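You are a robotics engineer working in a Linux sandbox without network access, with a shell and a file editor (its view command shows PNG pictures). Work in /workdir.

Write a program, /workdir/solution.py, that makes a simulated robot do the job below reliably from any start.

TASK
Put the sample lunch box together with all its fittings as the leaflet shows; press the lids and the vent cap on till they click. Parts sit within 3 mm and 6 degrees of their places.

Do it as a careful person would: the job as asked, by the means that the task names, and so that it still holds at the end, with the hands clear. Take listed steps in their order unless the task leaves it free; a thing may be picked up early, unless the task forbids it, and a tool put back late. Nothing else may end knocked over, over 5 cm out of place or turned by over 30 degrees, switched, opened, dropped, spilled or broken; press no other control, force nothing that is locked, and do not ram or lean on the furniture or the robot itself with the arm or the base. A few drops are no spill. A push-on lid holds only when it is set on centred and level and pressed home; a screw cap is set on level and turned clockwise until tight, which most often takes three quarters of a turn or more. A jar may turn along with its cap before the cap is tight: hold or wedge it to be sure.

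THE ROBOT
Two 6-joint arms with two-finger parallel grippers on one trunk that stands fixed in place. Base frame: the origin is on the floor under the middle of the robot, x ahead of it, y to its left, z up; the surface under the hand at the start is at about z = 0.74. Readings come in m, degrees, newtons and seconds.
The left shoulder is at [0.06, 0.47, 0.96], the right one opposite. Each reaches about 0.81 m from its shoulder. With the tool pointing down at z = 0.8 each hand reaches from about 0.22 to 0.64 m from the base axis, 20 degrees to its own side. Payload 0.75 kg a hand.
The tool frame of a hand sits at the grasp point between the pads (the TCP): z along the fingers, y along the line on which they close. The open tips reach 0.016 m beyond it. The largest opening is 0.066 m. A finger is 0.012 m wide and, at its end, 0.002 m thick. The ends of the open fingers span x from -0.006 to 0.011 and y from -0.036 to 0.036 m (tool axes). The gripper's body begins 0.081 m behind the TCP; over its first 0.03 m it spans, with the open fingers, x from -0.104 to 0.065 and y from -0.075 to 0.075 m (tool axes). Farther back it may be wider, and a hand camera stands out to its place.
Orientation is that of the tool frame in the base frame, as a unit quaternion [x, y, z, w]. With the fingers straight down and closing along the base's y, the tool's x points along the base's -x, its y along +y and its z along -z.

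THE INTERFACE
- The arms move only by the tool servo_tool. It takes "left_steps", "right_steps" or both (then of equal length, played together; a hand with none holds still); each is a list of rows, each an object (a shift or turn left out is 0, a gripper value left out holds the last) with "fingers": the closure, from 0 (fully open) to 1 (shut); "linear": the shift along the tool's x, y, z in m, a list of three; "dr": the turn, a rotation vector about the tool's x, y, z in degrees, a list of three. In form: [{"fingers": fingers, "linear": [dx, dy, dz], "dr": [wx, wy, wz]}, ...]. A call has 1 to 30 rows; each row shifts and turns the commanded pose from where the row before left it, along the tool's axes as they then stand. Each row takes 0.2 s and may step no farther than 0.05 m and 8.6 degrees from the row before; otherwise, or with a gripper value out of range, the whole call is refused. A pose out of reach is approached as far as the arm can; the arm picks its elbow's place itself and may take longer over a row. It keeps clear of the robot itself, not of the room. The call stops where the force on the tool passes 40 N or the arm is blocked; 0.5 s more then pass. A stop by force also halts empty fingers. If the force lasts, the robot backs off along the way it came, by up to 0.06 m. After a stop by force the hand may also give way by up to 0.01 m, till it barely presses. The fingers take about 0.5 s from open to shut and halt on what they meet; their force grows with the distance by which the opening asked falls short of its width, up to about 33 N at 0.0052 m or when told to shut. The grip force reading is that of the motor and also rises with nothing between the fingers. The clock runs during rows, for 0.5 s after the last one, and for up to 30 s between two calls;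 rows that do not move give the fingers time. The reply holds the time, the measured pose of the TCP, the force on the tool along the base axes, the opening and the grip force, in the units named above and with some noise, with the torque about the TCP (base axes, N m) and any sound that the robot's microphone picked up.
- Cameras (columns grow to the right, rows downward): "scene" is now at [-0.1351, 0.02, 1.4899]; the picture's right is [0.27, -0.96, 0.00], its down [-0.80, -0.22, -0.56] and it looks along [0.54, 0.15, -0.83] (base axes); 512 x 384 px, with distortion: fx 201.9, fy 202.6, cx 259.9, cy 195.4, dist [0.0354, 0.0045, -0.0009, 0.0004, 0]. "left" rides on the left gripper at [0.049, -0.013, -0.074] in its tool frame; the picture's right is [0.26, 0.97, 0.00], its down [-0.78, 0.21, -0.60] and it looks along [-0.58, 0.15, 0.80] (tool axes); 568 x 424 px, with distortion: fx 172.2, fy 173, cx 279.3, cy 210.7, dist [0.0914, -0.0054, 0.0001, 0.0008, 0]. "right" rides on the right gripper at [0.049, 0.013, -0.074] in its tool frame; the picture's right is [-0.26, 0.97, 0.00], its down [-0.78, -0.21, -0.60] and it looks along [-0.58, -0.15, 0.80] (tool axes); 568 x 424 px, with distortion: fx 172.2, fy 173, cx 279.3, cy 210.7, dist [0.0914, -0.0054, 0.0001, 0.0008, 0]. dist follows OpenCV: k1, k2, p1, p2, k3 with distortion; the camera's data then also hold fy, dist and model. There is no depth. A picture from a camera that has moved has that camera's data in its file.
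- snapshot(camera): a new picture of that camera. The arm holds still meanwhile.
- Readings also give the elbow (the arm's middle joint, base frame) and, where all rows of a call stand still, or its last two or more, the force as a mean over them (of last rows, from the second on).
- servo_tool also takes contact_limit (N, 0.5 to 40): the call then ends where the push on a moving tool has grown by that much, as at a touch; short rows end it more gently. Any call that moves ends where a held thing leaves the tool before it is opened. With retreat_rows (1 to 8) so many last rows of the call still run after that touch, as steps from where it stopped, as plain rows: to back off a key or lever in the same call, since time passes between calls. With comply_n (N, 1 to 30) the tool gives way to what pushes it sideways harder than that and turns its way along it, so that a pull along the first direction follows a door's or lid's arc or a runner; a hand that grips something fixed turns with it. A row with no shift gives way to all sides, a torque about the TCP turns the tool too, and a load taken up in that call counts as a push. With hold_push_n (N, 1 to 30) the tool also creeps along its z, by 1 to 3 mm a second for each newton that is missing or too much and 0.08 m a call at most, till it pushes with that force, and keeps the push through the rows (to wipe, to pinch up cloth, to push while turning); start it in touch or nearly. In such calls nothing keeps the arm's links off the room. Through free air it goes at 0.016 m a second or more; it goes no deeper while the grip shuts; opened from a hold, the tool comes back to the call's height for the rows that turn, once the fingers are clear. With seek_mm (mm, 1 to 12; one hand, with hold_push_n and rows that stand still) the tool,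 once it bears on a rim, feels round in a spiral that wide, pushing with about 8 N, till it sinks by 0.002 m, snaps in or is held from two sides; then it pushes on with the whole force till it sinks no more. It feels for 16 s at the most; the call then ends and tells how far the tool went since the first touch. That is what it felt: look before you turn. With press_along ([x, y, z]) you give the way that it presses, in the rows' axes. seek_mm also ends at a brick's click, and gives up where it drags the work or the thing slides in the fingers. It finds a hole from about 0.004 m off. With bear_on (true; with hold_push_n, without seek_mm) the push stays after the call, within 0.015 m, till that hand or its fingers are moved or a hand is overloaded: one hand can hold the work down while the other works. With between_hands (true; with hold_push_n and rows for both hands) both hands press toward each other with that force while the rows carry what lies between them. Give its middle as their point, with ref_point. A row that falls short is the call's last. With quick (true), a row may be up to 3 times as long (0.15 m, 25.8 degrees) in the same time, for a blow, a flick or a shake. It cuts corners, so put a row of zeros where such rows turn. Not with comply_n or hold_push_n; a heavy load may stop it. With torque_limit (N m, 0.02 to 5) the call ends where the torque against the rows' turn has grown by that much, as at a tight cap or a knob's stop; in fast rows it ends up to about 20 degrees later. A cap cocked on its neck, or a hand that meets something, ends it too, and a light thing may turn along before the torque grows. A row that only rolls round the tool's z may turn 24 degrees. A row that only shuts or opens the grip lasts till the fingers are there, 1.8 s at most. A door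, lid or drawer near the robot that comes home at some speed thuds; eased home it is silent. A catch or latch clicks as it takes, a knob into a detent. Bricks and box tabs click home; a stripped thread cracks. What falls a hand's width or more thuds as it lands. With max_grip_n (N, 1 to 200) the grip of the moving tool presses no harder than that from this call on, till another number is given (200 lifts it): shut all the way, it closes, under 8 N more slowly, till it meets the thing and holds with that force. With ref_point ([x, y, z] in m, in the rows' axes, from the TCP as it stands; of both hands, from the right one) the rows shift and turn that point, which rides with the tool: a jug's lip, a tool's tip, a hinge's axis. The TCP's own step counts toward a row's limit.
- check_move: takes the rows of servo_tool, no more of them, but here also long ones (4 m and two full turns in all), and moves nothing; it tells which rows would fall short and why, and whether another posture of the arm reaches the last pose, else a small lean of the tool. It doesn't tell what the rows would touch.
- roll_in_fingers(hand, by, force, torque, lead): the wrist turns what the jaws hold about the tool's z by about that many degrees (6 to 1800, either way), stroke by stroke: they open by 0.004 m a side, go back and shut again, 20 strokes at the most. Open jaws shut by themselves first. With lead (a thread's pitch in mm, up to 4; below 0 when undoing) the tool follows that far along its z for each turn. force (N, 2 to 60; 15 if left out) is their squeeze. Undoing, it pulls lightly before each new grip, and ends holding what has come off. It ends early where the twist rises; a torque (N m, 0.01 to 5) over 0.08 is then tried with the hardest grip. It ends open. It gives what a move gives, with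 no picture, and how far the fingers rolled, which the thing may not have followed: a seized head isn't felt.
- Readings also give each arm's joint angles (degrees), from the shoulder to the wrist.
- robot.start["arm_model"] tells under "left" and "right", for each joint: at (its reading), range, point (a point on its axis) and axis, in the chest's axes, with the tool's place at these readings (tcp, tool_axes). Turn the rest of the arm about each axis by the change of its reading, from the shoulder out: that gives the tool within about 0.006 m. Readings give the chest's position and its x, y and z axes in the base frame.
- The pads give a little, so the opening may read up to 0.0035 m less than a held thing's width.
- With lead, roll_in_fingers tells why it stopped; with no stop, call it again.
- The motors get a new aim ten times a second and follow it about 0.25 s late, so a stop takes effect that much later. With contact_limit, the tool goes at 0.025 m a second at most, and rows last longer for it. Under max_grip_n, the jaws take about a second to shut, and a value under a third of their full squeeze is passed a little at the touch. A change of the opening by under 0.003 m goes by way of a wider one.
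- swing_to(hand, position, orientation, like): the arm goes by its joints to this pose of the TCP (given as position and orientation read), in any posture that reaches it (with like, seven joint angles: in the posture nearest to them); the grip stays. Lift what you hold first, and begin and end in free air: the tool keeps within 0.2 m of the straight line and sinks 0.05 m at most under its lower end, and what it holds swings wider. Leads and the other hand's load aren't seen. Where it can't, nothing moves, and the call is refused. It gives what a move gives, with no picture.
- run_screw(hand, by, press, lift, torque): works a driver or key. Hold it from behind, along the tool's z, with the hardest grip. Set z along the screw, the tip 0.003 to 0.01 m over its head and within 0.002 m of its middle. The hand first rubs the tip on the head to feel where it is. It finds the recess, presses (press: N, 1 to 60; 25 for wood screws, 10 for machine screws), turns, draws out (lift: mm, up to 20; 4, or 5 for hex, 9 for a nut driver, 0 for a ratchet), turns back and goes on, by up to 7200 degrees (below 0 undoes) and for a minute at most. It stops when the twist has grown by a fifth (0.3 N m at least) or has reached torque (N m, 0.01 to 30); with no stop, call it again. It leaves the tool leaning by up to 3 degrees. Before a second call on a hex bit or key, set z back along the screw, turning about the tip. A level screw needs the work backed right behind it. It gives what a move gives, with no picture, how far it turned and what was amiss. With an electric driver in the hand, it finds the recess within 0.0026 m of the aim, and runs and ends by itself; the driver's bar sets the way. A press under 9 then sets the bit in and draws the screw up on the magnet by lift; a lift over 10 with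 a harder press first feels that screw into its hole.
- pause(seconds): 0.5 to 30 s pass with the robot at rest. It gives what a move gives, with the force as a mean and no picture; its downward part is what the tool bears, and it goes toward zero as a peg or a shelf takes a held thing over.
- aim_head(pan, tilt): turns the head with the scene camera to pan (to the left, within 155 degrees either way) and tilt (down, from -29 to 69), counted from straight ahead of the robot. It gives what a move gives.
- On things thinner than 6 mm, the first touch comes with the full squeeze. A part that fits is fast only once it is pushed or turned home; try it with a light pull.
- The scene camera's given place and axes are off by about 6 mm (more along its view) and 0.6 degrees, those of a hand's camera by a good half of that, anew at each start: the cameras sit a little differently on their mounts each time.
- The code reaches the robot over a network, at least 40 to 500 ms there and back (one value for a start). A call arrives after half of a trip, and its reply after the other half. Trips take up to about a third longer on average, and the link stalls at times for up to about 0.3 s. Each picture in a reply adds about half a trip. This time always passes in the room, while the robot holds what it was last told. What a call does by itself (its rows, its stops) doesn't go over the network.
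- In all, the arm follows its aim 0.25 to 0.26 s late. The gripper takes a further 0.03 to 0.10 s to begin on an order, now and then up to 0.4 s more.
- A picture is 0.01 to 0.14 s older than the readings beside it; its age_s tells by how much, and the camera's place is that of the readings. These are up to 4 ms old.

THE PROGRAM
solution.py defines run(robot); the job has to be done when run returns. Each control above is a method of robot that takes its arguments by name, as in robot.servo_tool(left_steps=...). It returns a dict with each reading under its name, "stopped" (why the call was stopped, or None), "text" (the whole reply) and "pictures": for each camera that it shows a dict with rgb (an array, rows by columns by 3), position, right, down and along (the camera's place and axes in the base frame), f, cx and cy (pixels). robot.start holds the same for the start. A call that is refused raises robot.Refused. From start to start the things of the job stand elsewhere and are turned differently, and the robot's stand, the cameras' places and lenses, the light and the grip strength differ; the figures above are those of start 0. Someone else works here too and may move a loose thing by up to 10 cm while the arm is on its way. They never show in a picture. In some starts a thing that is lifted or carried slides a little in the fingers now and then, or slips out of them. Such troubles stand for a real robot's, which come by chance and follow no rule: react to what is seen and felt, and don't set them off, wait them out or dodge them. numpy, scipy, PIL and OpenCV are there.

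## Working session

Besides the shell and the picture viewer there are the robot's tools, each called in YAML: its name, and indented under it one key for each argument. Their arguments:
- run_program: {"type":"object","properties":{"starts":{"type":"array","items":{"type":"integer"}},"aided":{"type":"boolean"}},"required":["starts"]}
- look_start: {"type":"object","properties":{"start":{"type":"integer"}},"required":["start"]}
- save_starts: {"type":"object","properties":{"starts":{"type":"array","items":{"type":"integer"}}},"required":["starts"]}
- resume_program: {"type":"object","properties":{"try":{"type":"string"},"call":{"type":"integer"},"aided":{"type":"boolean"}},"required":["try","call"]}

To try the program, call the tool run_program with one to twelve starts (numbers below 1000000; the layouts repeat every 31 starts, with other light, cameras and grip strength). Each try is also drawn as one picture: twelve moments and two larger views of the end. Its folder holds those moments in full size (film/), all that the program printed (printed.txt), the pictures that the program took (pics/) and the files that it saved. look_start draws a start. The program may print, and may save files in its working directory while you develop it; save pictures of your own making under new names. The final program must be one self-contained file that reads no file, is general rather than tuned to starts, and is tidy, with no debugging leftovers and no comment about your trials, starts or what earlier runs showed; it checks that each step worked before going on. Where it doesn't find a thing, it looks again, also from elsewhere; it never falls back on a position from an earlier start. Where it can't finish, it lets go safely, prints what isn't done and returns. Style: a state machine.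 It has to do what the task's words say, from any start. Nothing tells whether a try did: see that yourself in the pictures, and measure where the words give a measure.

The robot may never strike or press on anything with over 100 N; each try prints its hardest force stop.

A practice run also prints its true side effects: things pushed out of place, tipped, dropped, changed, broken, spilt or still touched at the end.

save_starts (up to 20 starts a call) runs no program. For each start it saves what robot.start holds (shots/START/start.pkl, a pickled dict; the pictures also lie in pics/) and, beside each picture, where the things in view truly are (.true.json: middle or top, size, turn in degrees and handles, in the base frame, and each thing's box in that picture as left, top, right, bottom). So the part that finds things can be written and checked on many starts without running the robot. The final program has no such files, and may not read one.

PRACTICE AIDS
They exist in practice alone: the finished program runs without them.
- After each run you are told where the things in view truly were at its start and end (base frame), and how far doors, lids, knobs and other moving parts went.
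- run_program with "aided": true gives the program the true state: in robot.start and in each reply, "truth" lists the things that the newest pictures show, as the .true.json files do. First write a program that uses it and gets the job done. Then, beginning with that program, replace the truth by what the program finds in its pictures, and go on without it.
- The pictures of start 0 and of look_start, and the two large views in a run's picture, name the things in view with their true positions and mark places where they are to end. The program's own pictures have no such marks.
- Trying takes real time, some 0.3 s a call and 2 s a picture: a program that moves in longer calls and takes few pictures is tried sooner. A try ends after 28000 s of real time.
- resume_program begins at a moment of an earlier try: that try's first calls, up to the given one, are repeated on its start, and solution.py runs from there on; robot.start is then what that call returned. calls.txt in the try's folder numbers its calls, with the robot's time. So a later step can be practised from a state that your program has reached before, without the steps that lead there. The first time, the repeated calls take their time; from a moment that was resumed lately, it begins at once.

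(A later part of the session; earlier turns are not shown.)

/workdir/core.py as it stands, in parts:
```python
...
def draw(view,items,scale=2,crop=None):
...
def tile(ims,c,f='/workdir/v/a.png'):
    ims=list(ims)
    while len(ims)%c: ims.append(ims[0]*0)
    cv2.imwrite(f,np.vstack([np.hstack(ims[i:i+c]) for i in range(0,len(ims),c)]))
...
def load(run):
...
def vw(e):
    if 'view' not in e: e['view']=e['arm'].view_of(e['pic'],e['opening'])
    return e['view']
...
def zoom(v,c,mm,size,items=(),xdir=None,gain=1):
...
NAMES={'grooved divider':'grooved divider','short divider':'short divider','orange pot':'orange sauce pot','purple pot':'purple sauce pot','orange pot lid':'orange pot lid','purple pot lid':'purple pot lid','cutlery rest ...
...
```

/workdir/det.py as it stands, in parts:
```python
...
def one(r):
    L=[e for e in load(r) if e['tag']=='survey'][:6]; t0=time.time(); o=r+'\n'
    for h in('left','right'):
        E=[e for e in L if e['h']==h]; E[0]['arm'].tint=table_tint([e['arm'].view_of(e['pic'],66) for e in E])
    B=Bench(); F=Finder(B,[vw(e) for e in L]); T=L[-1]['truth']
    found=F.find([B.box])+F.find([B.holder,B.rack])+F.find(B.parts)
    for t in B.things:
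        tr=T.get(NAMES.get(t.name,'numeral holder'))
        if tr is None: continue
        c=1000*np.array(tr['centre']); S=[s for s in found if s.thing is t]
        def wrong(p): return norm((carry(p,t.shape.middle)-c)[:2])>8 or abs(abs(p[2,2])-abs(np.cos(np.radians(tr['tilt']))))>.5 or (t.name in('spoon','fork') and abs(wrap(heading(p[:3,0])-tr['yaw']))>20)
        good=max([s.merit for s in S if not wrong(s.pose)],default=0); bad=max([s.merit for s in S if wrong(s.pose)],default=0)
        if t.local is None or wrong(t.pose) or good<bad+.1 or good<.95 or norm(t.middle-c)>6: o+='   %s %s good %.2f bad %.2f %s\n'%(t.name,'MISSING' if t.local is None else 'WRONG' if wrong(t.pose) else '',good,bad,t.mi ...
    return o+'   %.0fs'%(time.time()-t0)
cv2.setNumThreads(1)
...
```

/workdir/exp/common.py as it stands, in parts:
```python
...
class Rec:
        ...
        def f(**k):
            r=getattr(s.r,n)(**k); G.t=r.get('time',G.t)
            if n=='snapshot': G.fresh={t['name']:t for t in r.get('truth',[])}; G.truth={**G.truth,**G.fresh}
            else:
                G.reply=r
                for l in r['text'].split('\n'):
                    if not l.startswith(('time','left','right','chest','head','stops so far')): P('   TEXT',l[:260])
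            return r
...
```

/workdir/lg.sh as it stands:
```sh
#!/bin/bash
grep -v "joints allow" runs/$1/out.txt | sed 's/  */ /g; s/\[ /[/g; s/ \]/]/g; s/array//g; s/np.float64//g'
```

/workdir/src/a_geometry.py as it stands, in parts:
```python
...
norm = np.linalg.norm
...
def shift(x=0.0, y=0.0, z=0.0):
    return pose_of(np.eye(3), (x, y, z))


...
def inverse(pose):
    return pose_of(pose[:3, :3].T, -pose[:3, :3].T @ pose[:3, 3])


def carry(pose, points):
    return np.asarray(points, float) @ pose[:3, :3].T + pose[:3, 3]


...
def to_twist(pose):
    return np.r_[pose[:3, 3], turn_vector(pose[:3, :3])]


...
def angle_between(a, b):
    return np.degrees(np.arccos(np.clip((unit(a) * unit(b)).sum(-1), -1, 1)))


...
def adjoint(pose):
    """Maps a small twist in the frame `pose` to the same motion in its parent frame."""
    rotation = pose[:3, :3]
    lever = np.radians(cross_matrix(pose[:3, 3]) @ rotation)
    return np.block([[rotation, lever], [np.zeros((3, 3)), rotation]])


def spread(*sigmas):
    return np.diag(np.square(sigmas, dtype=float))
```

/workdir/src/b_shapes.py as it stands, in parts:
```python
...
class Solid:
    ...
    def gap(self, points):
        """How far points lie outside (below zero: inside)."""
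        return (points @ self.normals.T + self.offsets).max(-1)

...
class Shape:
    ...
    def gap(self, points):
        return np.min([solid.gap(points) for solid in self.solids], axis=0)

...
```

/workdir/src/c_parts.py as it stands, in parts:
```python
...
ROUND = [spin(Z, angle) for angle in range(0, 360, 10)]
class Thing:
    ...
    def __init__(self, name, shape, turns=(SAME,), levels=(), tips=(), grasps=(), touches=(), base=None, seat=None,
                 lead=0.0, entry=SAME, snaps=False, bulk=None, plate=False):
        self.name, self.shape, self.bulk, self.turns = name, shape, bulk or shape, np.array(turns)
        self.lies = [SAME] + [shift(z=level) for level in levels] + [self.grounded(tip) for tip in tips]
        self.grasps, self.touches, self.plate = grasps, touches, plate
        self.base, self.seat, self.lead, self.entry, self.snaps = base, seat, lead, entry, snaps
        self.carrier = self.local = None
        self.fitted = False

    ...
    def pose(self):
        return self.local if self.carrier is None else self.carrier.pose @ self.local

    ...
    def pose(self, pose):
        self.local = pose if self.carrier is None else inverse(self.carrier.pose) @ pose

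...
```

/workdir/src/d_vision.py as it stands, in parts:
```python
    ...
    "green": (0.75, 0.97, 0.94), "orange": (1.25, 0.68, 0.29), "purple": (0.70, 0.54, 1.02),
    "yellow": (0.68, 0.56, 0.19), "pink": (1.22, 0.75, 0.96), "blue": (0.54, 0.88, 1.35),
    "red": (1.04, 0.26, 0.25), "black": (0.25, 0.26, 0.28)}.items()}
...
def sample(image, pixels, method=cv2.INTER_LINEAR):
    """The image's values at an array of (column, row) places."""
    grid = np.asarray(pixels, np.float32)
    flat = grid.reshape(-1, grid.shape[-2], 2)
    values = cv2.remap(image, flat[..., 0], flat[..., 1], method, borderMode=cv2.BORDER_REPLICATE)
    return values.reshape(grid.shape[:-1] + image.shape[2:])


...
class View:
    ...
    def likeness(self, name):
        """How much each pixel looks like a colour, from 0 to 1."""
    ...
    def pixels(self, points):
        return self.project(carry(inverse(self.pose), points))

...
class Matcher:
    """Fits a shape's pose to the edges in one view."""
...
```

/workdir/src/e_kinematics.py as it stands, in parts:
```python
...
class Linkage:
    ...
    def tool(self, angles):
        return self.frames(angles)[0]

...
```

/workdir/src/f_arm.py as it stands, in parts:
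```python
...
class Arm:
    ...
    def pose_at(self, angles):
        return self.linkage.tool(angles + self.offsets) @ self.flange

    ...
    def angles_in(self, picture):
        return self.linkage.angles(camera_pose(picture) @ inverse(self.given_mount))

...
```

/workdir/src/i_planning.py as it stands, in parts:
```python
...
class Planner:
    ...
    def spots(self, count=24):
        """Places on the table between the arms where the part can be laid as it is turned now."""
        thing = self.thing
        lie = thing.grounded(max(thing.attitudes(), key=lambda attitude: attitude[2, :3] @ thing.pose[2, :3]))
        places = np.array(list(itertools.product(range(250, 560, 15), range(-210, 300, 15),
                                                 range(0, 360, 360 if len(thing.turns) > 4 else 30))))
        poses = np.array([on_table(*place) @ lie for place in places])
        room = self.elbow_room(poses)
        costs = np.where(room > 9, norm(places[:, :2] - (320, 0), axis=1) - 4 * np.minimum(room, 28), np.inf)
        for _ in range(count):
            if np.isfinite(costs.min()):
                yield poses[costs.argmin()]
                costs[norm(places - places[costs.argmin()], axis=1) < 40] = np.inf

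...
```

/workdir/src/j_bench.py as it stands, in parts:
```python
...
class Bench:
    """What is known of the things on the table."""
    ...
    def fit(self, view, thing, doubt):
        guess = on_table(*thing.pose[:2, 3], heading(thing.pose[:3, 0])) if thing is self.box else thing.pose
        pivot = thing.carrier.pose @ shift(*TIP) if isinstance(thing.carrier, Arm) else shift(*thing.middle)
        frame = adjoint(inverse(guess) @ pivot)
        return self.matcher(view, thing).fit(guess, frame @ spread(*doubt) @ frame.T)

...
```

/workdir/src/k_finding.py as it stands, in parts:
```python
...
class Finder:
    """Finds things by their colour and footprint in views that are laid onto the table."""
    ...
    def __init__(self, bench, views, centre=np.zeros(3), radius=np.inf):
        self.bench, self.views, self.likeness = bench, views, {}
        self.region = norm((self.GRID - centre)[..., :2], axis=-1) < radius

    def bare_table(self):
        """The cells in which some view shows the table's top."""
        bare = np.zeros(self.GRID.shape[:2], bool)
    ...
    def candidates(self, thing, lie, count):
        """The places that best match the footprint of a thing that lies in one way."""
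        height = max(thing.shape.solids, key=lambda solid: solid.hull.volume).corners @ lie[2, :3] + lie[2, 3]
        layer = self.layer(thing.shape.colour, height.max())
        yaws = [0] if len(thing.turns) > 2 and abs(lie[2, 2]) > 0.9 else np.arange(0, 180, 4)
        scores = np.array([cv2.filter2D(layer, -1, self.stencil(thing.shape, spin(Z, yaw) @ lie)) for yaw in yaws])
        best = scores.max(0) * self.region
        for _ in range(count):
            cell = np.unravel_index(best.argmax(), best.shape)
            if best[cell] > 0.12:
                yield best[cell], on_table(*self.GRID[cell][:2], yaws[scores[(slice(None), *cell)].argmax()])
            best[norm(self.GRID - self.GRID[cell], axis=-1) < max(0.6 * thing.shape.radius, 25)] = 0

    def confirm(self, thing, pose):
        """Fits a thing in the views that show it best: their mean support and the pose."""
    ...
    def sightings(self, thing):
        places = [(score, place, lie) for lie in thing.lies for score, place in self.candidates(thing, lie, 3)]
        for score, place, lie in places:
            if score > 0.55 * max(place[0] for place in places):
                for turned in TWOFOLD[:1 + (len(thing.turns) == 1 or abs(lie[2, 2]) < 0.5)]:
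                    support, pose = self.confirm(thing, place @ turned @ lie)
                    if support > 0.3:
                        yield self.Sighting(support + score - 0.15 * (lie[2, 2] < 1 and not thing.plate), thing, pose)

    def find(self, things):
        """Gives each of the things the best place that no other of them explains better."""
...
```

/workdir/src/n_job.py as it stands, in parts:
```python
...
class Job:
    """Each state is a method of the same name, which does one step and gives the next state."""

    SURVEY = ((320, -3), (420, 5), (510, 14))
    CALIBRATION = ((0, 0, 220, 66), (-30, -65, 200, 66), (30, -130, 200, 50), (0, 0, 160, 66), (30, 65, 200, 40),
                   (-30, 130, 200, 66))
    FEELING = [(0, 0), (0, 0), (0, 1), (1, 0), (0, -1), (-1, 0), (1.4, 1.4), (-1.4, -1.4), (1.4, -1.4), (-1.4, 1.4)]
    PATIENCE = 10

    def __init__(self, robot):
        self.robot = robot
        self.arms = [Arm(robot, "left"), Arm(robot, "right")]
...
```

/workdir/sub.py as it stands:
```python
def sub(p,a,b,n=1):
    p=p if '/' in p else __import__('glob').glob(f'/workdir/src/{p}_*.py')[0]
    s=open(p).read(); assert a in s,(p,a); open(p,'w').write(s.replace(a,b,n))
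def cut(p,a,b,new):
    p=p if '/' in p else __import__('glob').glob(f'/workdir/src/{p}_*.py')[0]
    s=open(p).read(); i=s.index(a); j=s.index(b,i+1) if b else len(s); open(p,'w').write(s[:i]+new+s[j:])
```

run_program:
  starts: [8,15,26]
  aided: true

```text
start 8: the program ran to its end; ended at 537 s after 334 calls; force stops 0; side effects: none; picture: runs/018_start8/film.png
truly, at the start (base frame, m): sample lunch box middle [0.419, -0.008, 0.771], turned -91.0 degrees; grooved divider middle [0.303, 0.25, 0.744], turned 96.0 degrees; short divider middle [0.351, 0.193, 0.762], turned -90.0 degrees; orange sauce pot middle [0.272, -0.102, 0.754], turned 156.0 degrees; purple sauce pot middle [0.383, -0.173, 0.754], turned -152.0 degrees; cutlery rest middle [0.565, 0.231, 0.744], turned 174.0 degrees; thick spoon middle [0.251, 0.049, 0.746], turned -87.0 degrees; thick fork middle [0.319, 0.01, 0.746], turned -90.0 degrees; orange pot lid middle [0.265, -0.176, 0.746], turned -131.0 degrees; purple pot lid middle [0.537, -0.2, 0.746], turned 63.0 degrees; lunch box lid middle [0.591, -0.038, 0.757], turned -91.0 degrees; vent cap middle [0.246, -0.272, 0.748], turned 95.0 degrees; divider holder middle [0.373, 0.193, 0.748], turned -90.0 degrees; two numeral middle [0.335, -0.317, 0.78], turned -90.0 degrees; yuan sign middle [0.415, -0.317, 0.78], turned -90.0 degrees; seven numeral middle [0.335, -0.373, 0.78], turned -90.0 degrees
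truly, at the end (base frame, m): sample lunch box middle [0.419, -0.008, 0.771], turned -91.0 degrees; grooved divider middle [0.419, -0.013, 0.761], turned -1.0 degrees; short divider middle [0.351, 0.193, 0.762], turned -90.0 degrees; orange sauce pot middle [0.272, -0.102, 0.754], turned 156.0 degrees; purple sauce pot middle [0.383, -0.173, 0.754], turned -152.0 degrees; cutlery rest middle [0.565, 0.231, 0.744], turned 174.0 degrees; thick spoon middle [0.251, 0.049, 0.746], turned -87.0 degrees; thick fork middle [0.319, 0.01, 0.746], turned -90.0 degrees; orange pot lid middle [0.265, -0.176, 0.746], turned -131.0 degrees; purple pot lid middle [0.537, -0.2, 0.746], turned 63.0 degrees; lunch box lid middle [0.591, -0.038, 0.757], turned -91.0 degrees; vent cap middle [0.246, -0.272, 0.748], turned 95.0 degrees; seven numeral middle [0.335, -0.373, 0.78], turned -90.0 degrees; yellow pane middle [0.482, 0.555, 0.811], turned -90.0 degrees; nine numeral middle [0.415, -0.373, 0.78], turned -90.0 degrees; two numeral middle [0.335, -0.317, 0.78], turned -90.0 degrees
Not fitted: short divider, orange pot, purple pot, orange pot lid, purple pot lid, cutlery rest, spoon, fork, box lid, vent cap, as the short divider is not to be found.

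start 15: the program ran to its end; ended at 583 s after 356 calls; force stops 0; side effects: none; picture: runs/018_start15/film.png
truly, at the start (base frame, m): sample lunch box middle [0.41, -0.006, 0.771], turned -88.0 degrees; grooved divider middle [0.401, 0.169, 0.744], turned 83.0 degrees; short divider middle [0.261, 0.187, 0.762], turned -89.0 degrees; orange sauce pot middle [0.296, -0.111, 0.754], turned -62.0 degrees; purple sauce pot middle [0.305, -0.199, 0.754], turned -138.0 degrees; cutlery rest middle [0.545, 0.162, 0.744], turned 2.0 degrees; thick spoon middle [0.445, -0.193, 0.746], turned -10.0 degrees; thick fork middle [0.459, 0.28, 0.746], turned 156.0 degrees; orange pot lid middle [0.292, -0.039, 0.746], turned 159.0 degrees; purple pot lid middle [0.561, -0.197, 0.746], turned -134.0 degrees; lunch box lid middle [0.583, 0.01, 0.757], turned -91.0 degrees; vent cap middle [0.232, -0.216, 0.748], turned 145.0 degrees; two numeral middle [0.335, -0.317, 0.78], turned -90.0 degrees; yuan sign middle [0.415, -0.317, 0.78], turned -90.0 degrees; nine numeral middle [0.415, -0.373, 0.78], turned -90.0 degrees; seven numeral middle [0.335, -0.373, 0.78], turned -90.0 degrees
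truly, at the end (base frame, m): sample lunch box middle [0.409, -0.006, 0.771], turned -88.0 degrees; grooved divider middle [0.409, -0.012, 0.761], turned 2.0 degrees; short divider middle [0.261, 0.187, 0.762], turned -89.0 degrees; orange sauce pot middle [0.296, -0.111, 0.754], turned -62.0 degrees; purple sauce pot middle [0.305, -0.199, 0.754], turned -138.0 degrees; cutlery rest middle [0.545, 0.162, 0.744], turned 2.0 degrees; thick spoon middle [0.445, -0.193, 0.746], turned -10.0 degrees; thick fork middle [0.459, 0.28, 0.746], turned 156.0 degrees; orange pot lid middle [0.292, -0.039, 0.746], turned 159.0 degrees; purple pot lid middle [0.561, -0.197, 0.746], turned -134.0 degrees; lunch box lid middle [0.583, 0.01, 0.757], turned -91.0 degrees; vent cap middle [0.232, -0.216, 0.748], turned 145.0 degrees; seven numeral middle [0.335, -0.373, 0.78], turned -90.0 degrees; yellow pane middle [0.482, 0.555, 0.811], turned -90.0 degrees; nine numeral middle [0.415, -0.373, 0.78], turned -90.0 degrees; numeral rail middle [0.3, -0.56, 0.758], turned -90.0 degrees
Not fitted: short divider, orange pot, purple pot, orange pot lid, purple pot lid, cutlery rest, spoon, fork, box lid, vent cap, as the short divider is not to be found.

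start 26: the program ran to its end; ended at 990 s after 481 calls; force stops 0; side effects: none; picture: runs/018_start26/film.png
truly, at the start (base frame, m): sample lunch box middle [0.415, 0.01, 0.771], turned -91.0 degrees; grooved divider middle [0.424, 0.23, 0.757], turned 72.0 degrees; short divider middle [0.273, 0.214, 0.762], turned -98.0 degrees; orange sauce pot middle [0.347, -0.216, 0.754], turned -137.0 degrees; purple sauce pot middle [0.505, -0.202, 0.754], turned 18.0 degrees; cutlery rest middle [0.564, 0.245, 0.744], turned 33.0 degrees; thick spoon middle [0.523, 0.138, 0.746], turned -4.0 degrees; thick fork middle [0.303, 0.001, 0.746], turned -91.0 degrees; orange pot lid middle [0.383, -0.132, 0.746], turned 105.0 degrees; purple pot lid middle [0.504, -0.142, 0.746], turned 177.0 degrees; lunch box lid middle [0.57, 0.01, 0.757], turned -90.0 degrees; vent cap middle [0.288, -0.172, 0.748], turned -7.0 degrees; divider holder middle [0.294, 0.21, 0.748], turned -98.0 degrees; two numeral middle [0.335, -0.317, 0.78], turned -90.0 degrees; yuan sign middle [0.415, -0.317, 0.78], turned -90.0 degrees; seven numeral middle [0.335, -0.373, 0.78], turned -90.0 degrees
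truly, at the end (base frame, m): sample lunch box middle [0.394, 0.029, 0.771], turned -90.0 degrees; grooved divider middle [0.395, 0.023, 0.761], turned 0.0 degrees; short divider middle [0.273, 0.214, 0.762], turned -98.0 degrees; orange sauce pot middle [0.347, -0.216, 0.754], turned -137.0 degrees; purple sauce pot middle [0.505, -0.202, 0.754], turned 18.0 degrees; cutlery rest middle [0.564, 0.245, 0.744], turned 33.0 degrees; thick spoon middle [0.523, 0.138, 0.746], turned -4.0 degrees; thick fork middle [0.303, 0.001, 0.746], turned -91.0 degrees; orange pot lid middle [0.383, -0.132, 0.746], turned 105.0 degrees; purple pot lid middle [0.504, -0.142, 0.746], turned 177.0 degrees; lunch box lid middle [0.57, 0.01, 0.757], turned -90.0 degrees; vent cap middle [0.288, -0.172, 0.748], turned -7.0 degrees; seven numeral middle [0.335, -0.373, 0.78], turned -90.0 degrees; yellow pane middle [0.482, 0.555, 0.811], turned -90.0 degrees; nine numeral middle [0.415, -0.373, 0.78], turned -90.0 degrees; numeral rail middle [0.3, -0.56, 0.758], turned -90.0 degrees
Not fitted: short divider, orange pot, purple pot, orange pot lid, purple pot lid, cutlery rest, spoon, fork, box lid, vent cap, as the short divider is not where it was.
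```

```bash
cd /workdir && ./lg.sh 018_start8 | grep -v "line dz\|grip" | head -48 | cut -c1-130; echo; ./lg.sh 018_start26 | grep  "RECOV\|find\|RESULT\|MISS\|off " | cut -c1-130 | head -30
```

```text
0 CALIBRATE
107 cal left [1.7 -0.5 0.7 -5.7 -0.5 -2.] [1.5 -0.4 0.5]
107 cal right [0.9 0. 0.4 -3. 0.7 -0.1] [-0.6 0.2 0.]
107 off box [-2.4 -3.7 0.6] 0.11
107 !! MISSING short divider
107 !! MISSING orange pot
107 CHOOSE
107 INSPECT
145 find#19 grooved divider [160. 154. 136. 135.] err [-2.5 -2.9 0.8] up [0. 1. 0.] tilt 90
145 PLAN grooved divider
145 route HAND_OVER left 62.77 open 45 at [40. 3.2 17.5] tilt 5.51
145 APPROACH
160 fit#20 grooved divider 0.81 147 d [-0.3 1.1 -1.2 0.1 0.2 0.1] err [-2.8 -1.8 -0.3] tilt 90
160 PICK
162 fit#21 grooved divider 0.77 148 d [0.4 -0.3 0.2 0.3 0.4 -0.] err [-2.3 -2.1 -0.2] tilt 90
169 fit#22 grooved divider loose 0.23 117 d [0.6 -1.9 4.6 -1.9 -0.3 0.6] err [-2.4 -3. 3.6] tilt 90
169 fit#22 grooved divider tight 0.11 120 d [0.1 -0.9 -0.4 0.3 0. 0.] err [-2.9 -1.9 -1.4] tilt 90
169 HAND_OVER
175 fit#23 grooved divider loose 0.80 74 d [-0.8 -0.7 0.9 0.2 1. 0.2] err [-1.8 -4.1 -1.2] tilt 48
175 fit#23 grooved divider tight 0.76 73 d [-0.5 -0.7 0.7 -0.1 0.8 0.3] err [-1.5 -4.1 -1.5] tilt 48
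180 fit#24 grooved divider 0.66 117 d [0.4 0.8 1.6 1.3 -0.1 -1.] err [-1.1 -3.3 -0.9] tilt 48
182 fit#25 grooved divider 0.76 127 d [0.3 -0.7 0.8 -0.2 0. -0.1] err [-0.8 -4. -0.1] tilt 48
195 fit#26 grooved divider 0.86 53 d [0.7 -0.8 0.6 -0.2 -0.1 -0.2] err [-0.2 -3.8 -0.1] tilt 48
195 BRING
199 fit#27 grooved divider loose 0.74 64 d [-0.5 -0.1 -0.2 -0.1 0.9 -0.2] err [-1.9 -3.7 0.1] tilt 1
199 fit#27 grooved divider tight 0.73 63 d [-0.3 -0.1 -0.2 -0.1 0.4 -0.1] err [-1.7 -3.7 0.1] tilt 1
199 fit#27 box 0.62 463 d [0.9 -0.5 -0.1 -0. 0.3 -0.] err [-1.5 -4.2 0.5] tilt 0
203 LOWER
205 fit#28 grooved divider loose 0.69 53 d [-0.4 -0. -0.8 0. 1.2 -0.1] err [-1.8 -4.2 -0.6] tilt 0
205 fit#28 grooved divider tight 0.68 52 d [-0.2 0. -0.2 -0. 0.3 0.1] err [-1.6 -4.1 0.] tilt 0
205 fit#28 box 0.56 431 d [-0.1 -0.2 -0.1 -0.1 0.3 -0.1] err [-1.8 -4.4 0.5] tilt 0
212 RELEASE
216 CHECK
218 fit#29 box 0.64 533 d [-0.2 0.6 -0.1 -0. 0.3 -0.] err [-2.1 -3.8 0.5] tilt 0
218 fit#29 grooved divider 0.82 151 d [-0.2 0.2 0.1 0.2 -0. -0.2] err [-2.4 -4.1 0.4] tilt 0
218 RESULT grooved divider True tries 1 [5. 0.1 21.] 90.00 0 [4. 39.]
218 CHOOSE
218 SEARCH short divider
241 find#35 short divider [61. 57. 56.]
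241 RECOVER !! the short divider is not to be found
241 CHOOSE
241 SEARCH short divider
271 find#41 short divider []
271 RECOVER !! the short divider is not to be found
271 CHOOSE
271 SEARCH short divider
304 find#47 short divider [59. 59. 58. 57.]
304 RECOVER !! the short divider is not to be found

128 off box [0.6 -1.4 0.6] -0.33
128 off short divider [89.7 -497.9 -0.3] 98.13
172 find#19 grooved divider [137. 136. 96. 93.] err [1.8 0.4 1.] up [-0. 0. 1.] tilt 0
297 RECOVER !! the grooved divider doesn't go into its place
337 find#36 grooved divider [138. 134. 134. 132.] err [-0.7 -0.4 0.3] up [-0. 1. -0.1] tilt 90
432 RESULT grooved divider True tries 1 [6. 1. 21.] 90.00 0 [4. 39.]
449 RECOVER !! the short divider is not where it was
466 find#49 short divider []
498 find#55 short divider []
498 RECOVER !! the short divider is not to be found
518 find#57 short divider []
552 find#63 short divider [62. 60. 60. 59.]
552 RECOVER !! the short divider is not to be found
574 find#65 short divider []
606 find#71 short divider [94. 80. 77. 65.] err [156.4 -497.8 -0.4] up [-0. -0.3 1.] tilt 0
631 RECOVER !! the short divider is not where it was
646 find#75 short divider []
677 find#81 short divider []
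677 RECOVER !! the short divider is not to be found
696 find#83 short divider [46.]
731 find#89 short divider [64. 61. 61. 61.]
731 RECOVER !! the short divider is not to be found
753 find#91 short divider []
785 find#97 short divider [80. 63. 61.] err [89.2 -499.4 1.2] up [0. -0.2 1.] tilt 0
804 RECOVER !! the short divider is not where it was
822 find#100 short divider []
852 find#106 short divider []
852 RECOVER !! the short divider is not to be found
872 find#108 short divider []
906 find#114 short divider [59. 59. 59. 58.]
```

```bash
cd /workdir && cat > zs.py <<'E'
# zs.py run name [run name ...]: survey views zoomed on a thing
from core import *
ims=[]
for r,n in zip(sys.argv[1::2],sys.argv[2::2]):
    L=load(r)[:6]; c=1000*np.array(load(r)[12]['truth'][NAMES[n]]['centre']); col={t.name:t for t in Bench().things}[n].shape.colour; o=[]
    for e in L:
        v=vw(e); im=zoom(v,c,170,(200,130)); px=v.pixels(c[None]+5*Z); o.append((100*sample(v.rgb,px)[0]).astype(int)); v.rgb=np.repeat(v.likeness(col)[...,None],3,2)*1.5+.2*v.masked[...,None].astype('f4'); ims.append(np.vstack([im,zoom(v,c,170,(200,130))]))
    print(*o)
tile(ims,6)
E
python3 zs.py 018_start8 'short divider' 018_start26 'short divider' 018_start8 'orange pot'
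```

```text
[118 106  49] [76 63 51] [112 114 112] [99 90 54] [41 32 17] [113 112 114]
[100  88  41] [93 93 92] [39 54 49] [104  96  54] [80 68 55] [97 97 96]
[69 57 57] [76 79 79] [112 114 112] [46 19  1] [ 99 100 101] [107 108 113]
```

View /workdir/v/a.png

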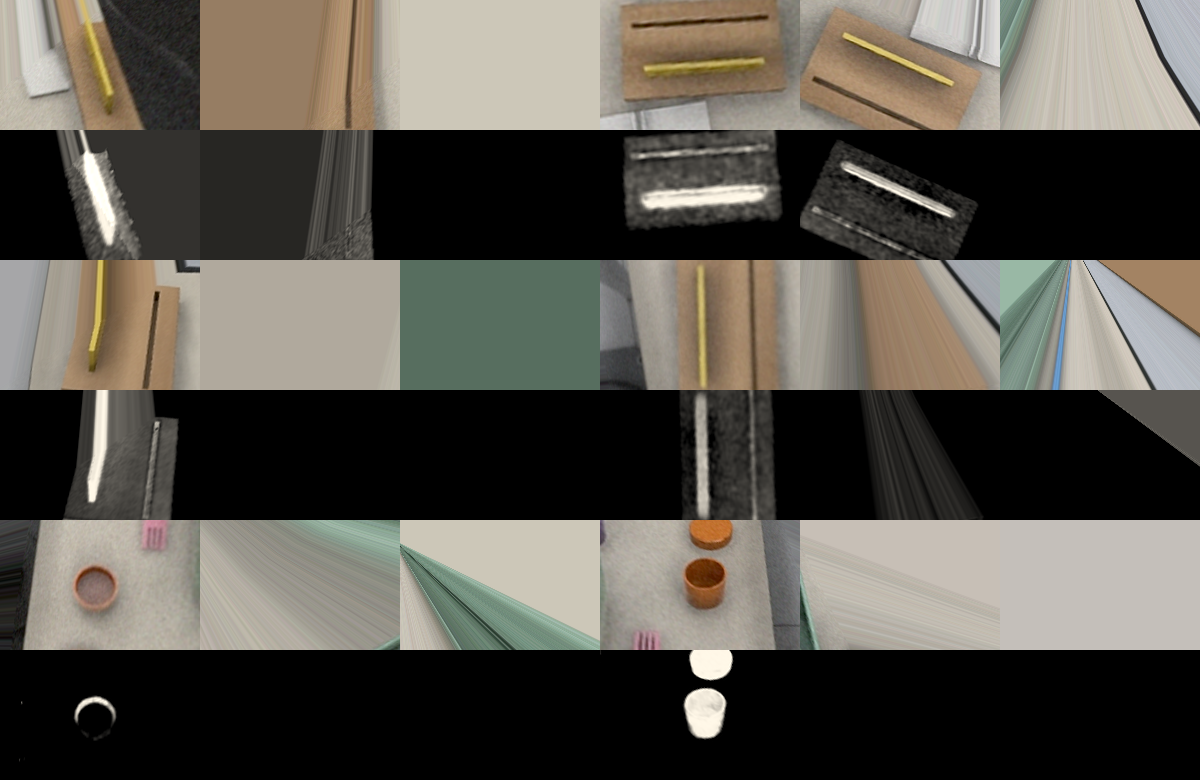

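```bash
cd /workdir && python3 - <<'E'
from sub import *
sub('d','"yellow": (0.68, 0.56, 0.19)','"yellow": (1.0, 0.89, 0.38)')
sub('./det.py',"L=[e for e in load(r) if e['tag']=='survey'][:6]","L=[e for e in load(r) if e['tag'] in('survey','calibrate')][:6]")
sub('./det.py',"T=L[-1]['truth']","T=L[-1]['truth']\n    if not T: return ''")
sub('./det.py',"c=1000*np.array(tr['centre']);","c=1000*np.array(tr['centre'])+(B.box.middle-1000*np.array(T[NAMES['box']]['centre']));")
sub('./det.py',"norm(t.middle-c)>6: o+='   %s %s good %.2f bad %.2f %s\\n'","norm(t.middle-c)>6: o+='%s %s %.2f/%.2f %s; '")
sub('./det.py',"t.middle-c if t.local is not None else ''","t.middle-c if t.local is not None and norm(t.middle-c)>6 else ''")
sub('./det.py',"o=r+'\\n'","o=r+' '")
E
OMP_NUM_THREADS=1 python3 det.py 012 013 018
cat > t2.py <<'E'
from core import *
for r,n in zip(sys.argv[1::2],sys.argv[2::2]):
    L=load(r)[:6]; B=Bench(); F=Finder(B,[vw(e) for e in L]); F.find([B.box]); F.find([B.holder,B.rack]); t={t.name:t for t in B.things}[n]; c=1000*np.array(L[-1]['truth'][NAMES[n]]['centre'])
    for i,lie in enumerate(t.lies):
        for s,p in F.candidates(t,lie,3): su,q=F.confirm(t,p@lie); print(r,n,i,'%.2f %.2f'%(s,su),carry(q,t.shape.middle)-c)
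E
python3 t2.py 018_start8 'orange pot' 018_start26 'short divider'
```

```text
012_start4 short divider MISSING 0.00/0.64 ; purple pot  1.26/1.20 ;    24s
013_start23 grooved divider WRONG 0.00/0.96 [-200.7 -196.3  -18.5]; short divider MISSING 0.00/0.00 ;    28s
013_start26 grooved divider  1.40/1.36 ; short divider WRONG 0.00/0.95 [  87.9 -496.1   -0.8];    29s
013_start3 short divider MISSING 0.00/0.00 ; orange pot  1.15/1.16 ;    23s
013_start6 short divider MISSING 0.00/0.00 ;    22s
018_start15 short divider WRONG 0.00/0.95 [ 187.1 -469.6   -1.6];    20s
018_start26 grooved divider  1.38/1.36 ; short divider WRONG 0.00/0.97 [ 180.2 -497.    -0.8];    24s
018_start8 short divider WRONG 0.00/0.75 [  11.2 -476.8    1. ]; orange pot MISSING 0.00/0.00 ;    20s
018_start8 orange pot 0 0.67 0.20 [-11.  -71.3   0.5]
018_start8 orange pot 0 0.40 0.25 [ 484.2 -377.8    0.6]
018_start8 orange pot 0 0.30 0.64 [-2.8 -3.6 -0.1]
018_start26 short divider 0 0.18 0.41 [  87.5 -494.8   -4.8]
018_start26 short divider 0 0.17 0.40 [ 121.2 -497.    -3.4]
018_start26 short divider 0 0.16 0.41 [ 181.7 -494.9   -6.9]
018_start26 short divider 1 0.17 0.78 [  89.8 -497.8   -0.3]
018_start26 short divider 1 0.16 0.61 [ 121.8 -499.3    1.2]
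018_start26 short divider 1 0.15 0.81 [ 180.1 -497.8   -0.1]
018_start26 short divider 2 0.20 0.08 [318.  384.  -19.5]
018_start26 short divider 2 0.20 0.09 [228.9 378.8 -19.8]
018_start26 short divider 2 0.20 0.24 [309.6 347.9 -20.2]
```

```bash
cd /workdir && python3 - <<'E'
from sub import *
sub('k',"len(thing.turns) > 2 and","thing.round and")
sub('i',"len(thing.turns) > 4","thing.round")
sub('c',"self.grasps, self.touches, self.plate = grasps, touches, plate","self.grasps, self.touches, self.plate, self.round = grasps, touches, plate, turns is ROUND")
sub('k',"score > 0.55 * max","score > (0.25 if thing.round else 0.45) * max")
sub('k',"self.candidates(thing, lie, 3)","self.candidates(thing, lie, 3 + 2 * thing.round)")
sub('k',"< radius\n","< radius\n        if bench.rack.placed:\n            self.region &= bench.rack.shape.gap(carry(inverse(bench.rack.pose), self.GRID + 8 * Z)) > 4\n")
sub('n',"((320, -3), (420, 5), (510, 14))","((305, -12), (380, -4), (490, 10))")
E
OMP_NUM_THREADS=1 python3 det.py 012 013 018; python3 t2.py 013_start23 'grooved divider'; ./lg.sh 018_start26 | sed -n '/BRING/,/RECOVER/p' | cut -c1-110 | grep -v loose | head -32; python3 zs.py 013_start23 'grooved divider'
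```

```text
012_start4 purple pot  1.26/1.20 ;    34s
013_start23 grooved divider WRONG 0.00/0.96 [-200.7 -196.3  -18.5];    35s
013_start26 grooved divider  1.40/1.36 ; short divider  1.12/0.77 [ 0.2  4.9 -5.2];    32s
013_start3 orange pot  1.15/1.16 ;    33s
013_start6    31s
018_start15    29s
018_start26 grooved divider  1.38/1.36 ;    30s
018_start8    25s
013_start23 grooved divider 0 0.36 0.82 [ 1.9 -4.  -4. ]
013_start23 grooved divider 0 0.36 0.28 [-214.  -189.1   -4.5]
013_start23 grooved divider 0 0.36 0.64 [-211.1  -42.4   -4.3]
013_start23 grooved divider 1 0.36 0.90 [-0.5 -2.4  1.6]
013_start23 grooved divider 1 0.33 0.29 [-208.  -470.     1.1]
013_start23 grooved divider 1 0.31 0.45 [-202.6  -49.5    3.7]
013_start23 grooved divider 2 0.50 0.22 [-240.2 -331.5  -20. ]
013_start23 grooved divider 2 0.45 0.37 [128.1 -33.7 -13.9]
013_start23 grooved divider 2 0.45 0.35 [-225.2 -113.6  -16.4]
013_start23 grooved divider 3 0.45 0.38 [126.  -38.6 -14.6]
013_start23 grooved divider 3 0.44 0.21 [-230.5 -328.8  -18.6]
013_start23 grooved divider 3 0.42 0.38 [-221.  -116.8  -17.3]
200 BRING
206 fit#23 grooved divider tight 0.74 108 d [-0.6 -0.2 0.3 -0.1 -0.1 0.2] err [0.1 -2.6 0.9] tilt 6
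206 fit#23 box 0.73 414 d [-0.1 0.1 -0.2 0. 0.2 -0.] err [0.5 -1.3 0.4] tilt 0
210 line dz -23 miss [-0.8 -0. -1.1] w 2.7
210 LOWER
213 line dz 0 miss [0.1 -0.3 0.1] w 2.7
213 fit#24 grooved divider tight 0.81 114 d [-0.2 -0.2 0.3 -0. 0.1 0.3] err [1.2 -3.1 0.9] tilt 6
213 fit#24 box 0.69 378 d [-1.5 -0.1 -0.5 -0. 0.2 -0.4] err [0.9 -1.4 0.1] tilt 0
216 line dz -8 miss [-0.9 2.3 -2.4] w 2.7
218 line dz -7 miss [1.2 -1.9 3.] w 2.7
220 line dz -17 miss [2.3 -2.7 6.4] w 2.7
220 LOWER
222 line dz 25 miss [-1.1 -0.6 -0.1] w 2.7
222 fit#25 grooved divider tight 0.84 107 d [-0.7 -0.1 0.2 0. 0.2 0.4] err [0.7 -2.5 0.9] tilt 5
222 fit#25 box 0.73 378 d [-2.9 1.3 -0.2 0. 0.2 0.3] err [0.9 -1.1 0.4] tilt 0
225 line dz -8 miss [0.5 0.5 -1.5] w 2.7
226 line dz -8 miss [-0.1 0.4 -0.4] w 2.7
228 line dz -14 miss [1.1 -0.2 5.8] w 2.7
228 LOWER
230 line dz 25 miss [-1. -0.1 0.1] w 2.7
230 fit#26 grooved divider tight 0.84 106 d [-0.8 -0.1 0.1 0.1 0.4 0.4] err [0.9 -3.1 1.] tilt 6
230 fit#26 box 0.74 371 d [-3. 2.7 -0.3 0. 0.2 0.2] err [0.9 -1.3 0.3] tilt 0
233 line dz -8 miss [0.6 -0.5 0.4] w 2.7
235 line dz -9 miss [0.8 0.9 -1.2] w 2.7
237 line dz -13 miss [2.2 -0.9 7.] w 2.7
237 LOWER
239 line dz 24 miss [0.5 -1.3 0.5] w 2.7
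239 fit#27 grooved divider tight 0.83 105 d [-0.7 -0.2 0.1 0. 0.3 0.4] err [0.8 -3. 0.5] tilt 6
239 fit#27 box 0.76 371 d [-1. 2.2 -0.4 0. 0.2 0.4] err [0.7 -1.2 0.2] tilt 0
242 line dz -8 miss [-1.1 2.3 -1.4] w 2.7
243 line dz -8 miss [0.8 0.1 0.3] w 2.7
245 line dz -14 miss [1.6 -1. 6.9] w 2.7
[13 15 19] [33 32 29] [39 57 52] [20 22 23] [13 14 16] [34 35 34]
```

View /workdir/v/a.png

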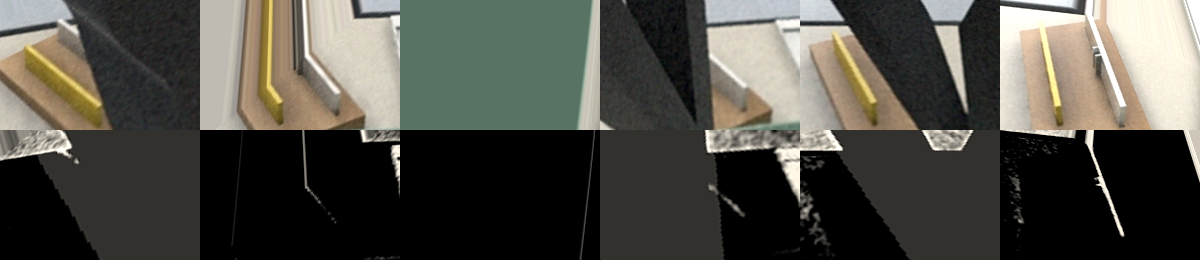

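```bash
cd /workdir && cat > t3.py <<'E'
from core import *
ims=[]
for r,ii in (('018_start26',(22,23,24,25)),('018_start8',(22,27))):
    L=load(r)
    for i in ii:
        e=L[i]; v=vw(e); f=e['fits'][0]; g=Bench().grooved; a=e['arm']; tool=a.pose_at(a.angles_in(e['pic']))
        fr=adjoint(inverse(f['guess'])@tool@shift(2.9,0,14.5)); m=Matcher(v,g.shape); F=m.fit(f['guess'],fr@spread(.6,.25,.6,4,.9,.4)@fr.T)
        tr=e['truth'][g.name]; print(r,i,'%.2f'%F.support,to_twist(inverse(tool)@F.pose@inverse(f['guess'])@tool)[3:],'tilt %.1f'%angle_between(F.pose[:3,2],Z),tr['tilt'],carry(F.pose,g.shape.middle)-1000*np.array(tr['centre']))
        if i in(22,24): ims.append(draw(v,[(g.shape,F.pose)],1.4,(400,430)))
tile(ims,3)
E
python3 t3.py
```

```text
018_start26 22 0.55 [-5.8 -0.3 -0.3] tilt 5.3 0 [ 1.9 -3.9 -0.5]
018_start26 23 0.74 [ 0.   0.2 -0.2] tilt 0.2 6 [ 0.2 -2.6  1. ]
018_start26 24 0.81 [ 0.  -0.1 -0.3] tilt 0.4 6 [ 1.2 -3.1  0.9]
018_start26 25 0.84 [ 0.1 -0.2 -0.3] tilt 0.5 5 [ 0.7 -2.5  0.9]
018_start8 22 0.13 [-2.1 -0.3 -0.3] tilt 91.6 90 [-2.4 -2.  -1.2]
018_start8 27 0.73 [0.2 0.4 0. ] tilt 0.6 1 [-1.7 -3.7  0.1]
```

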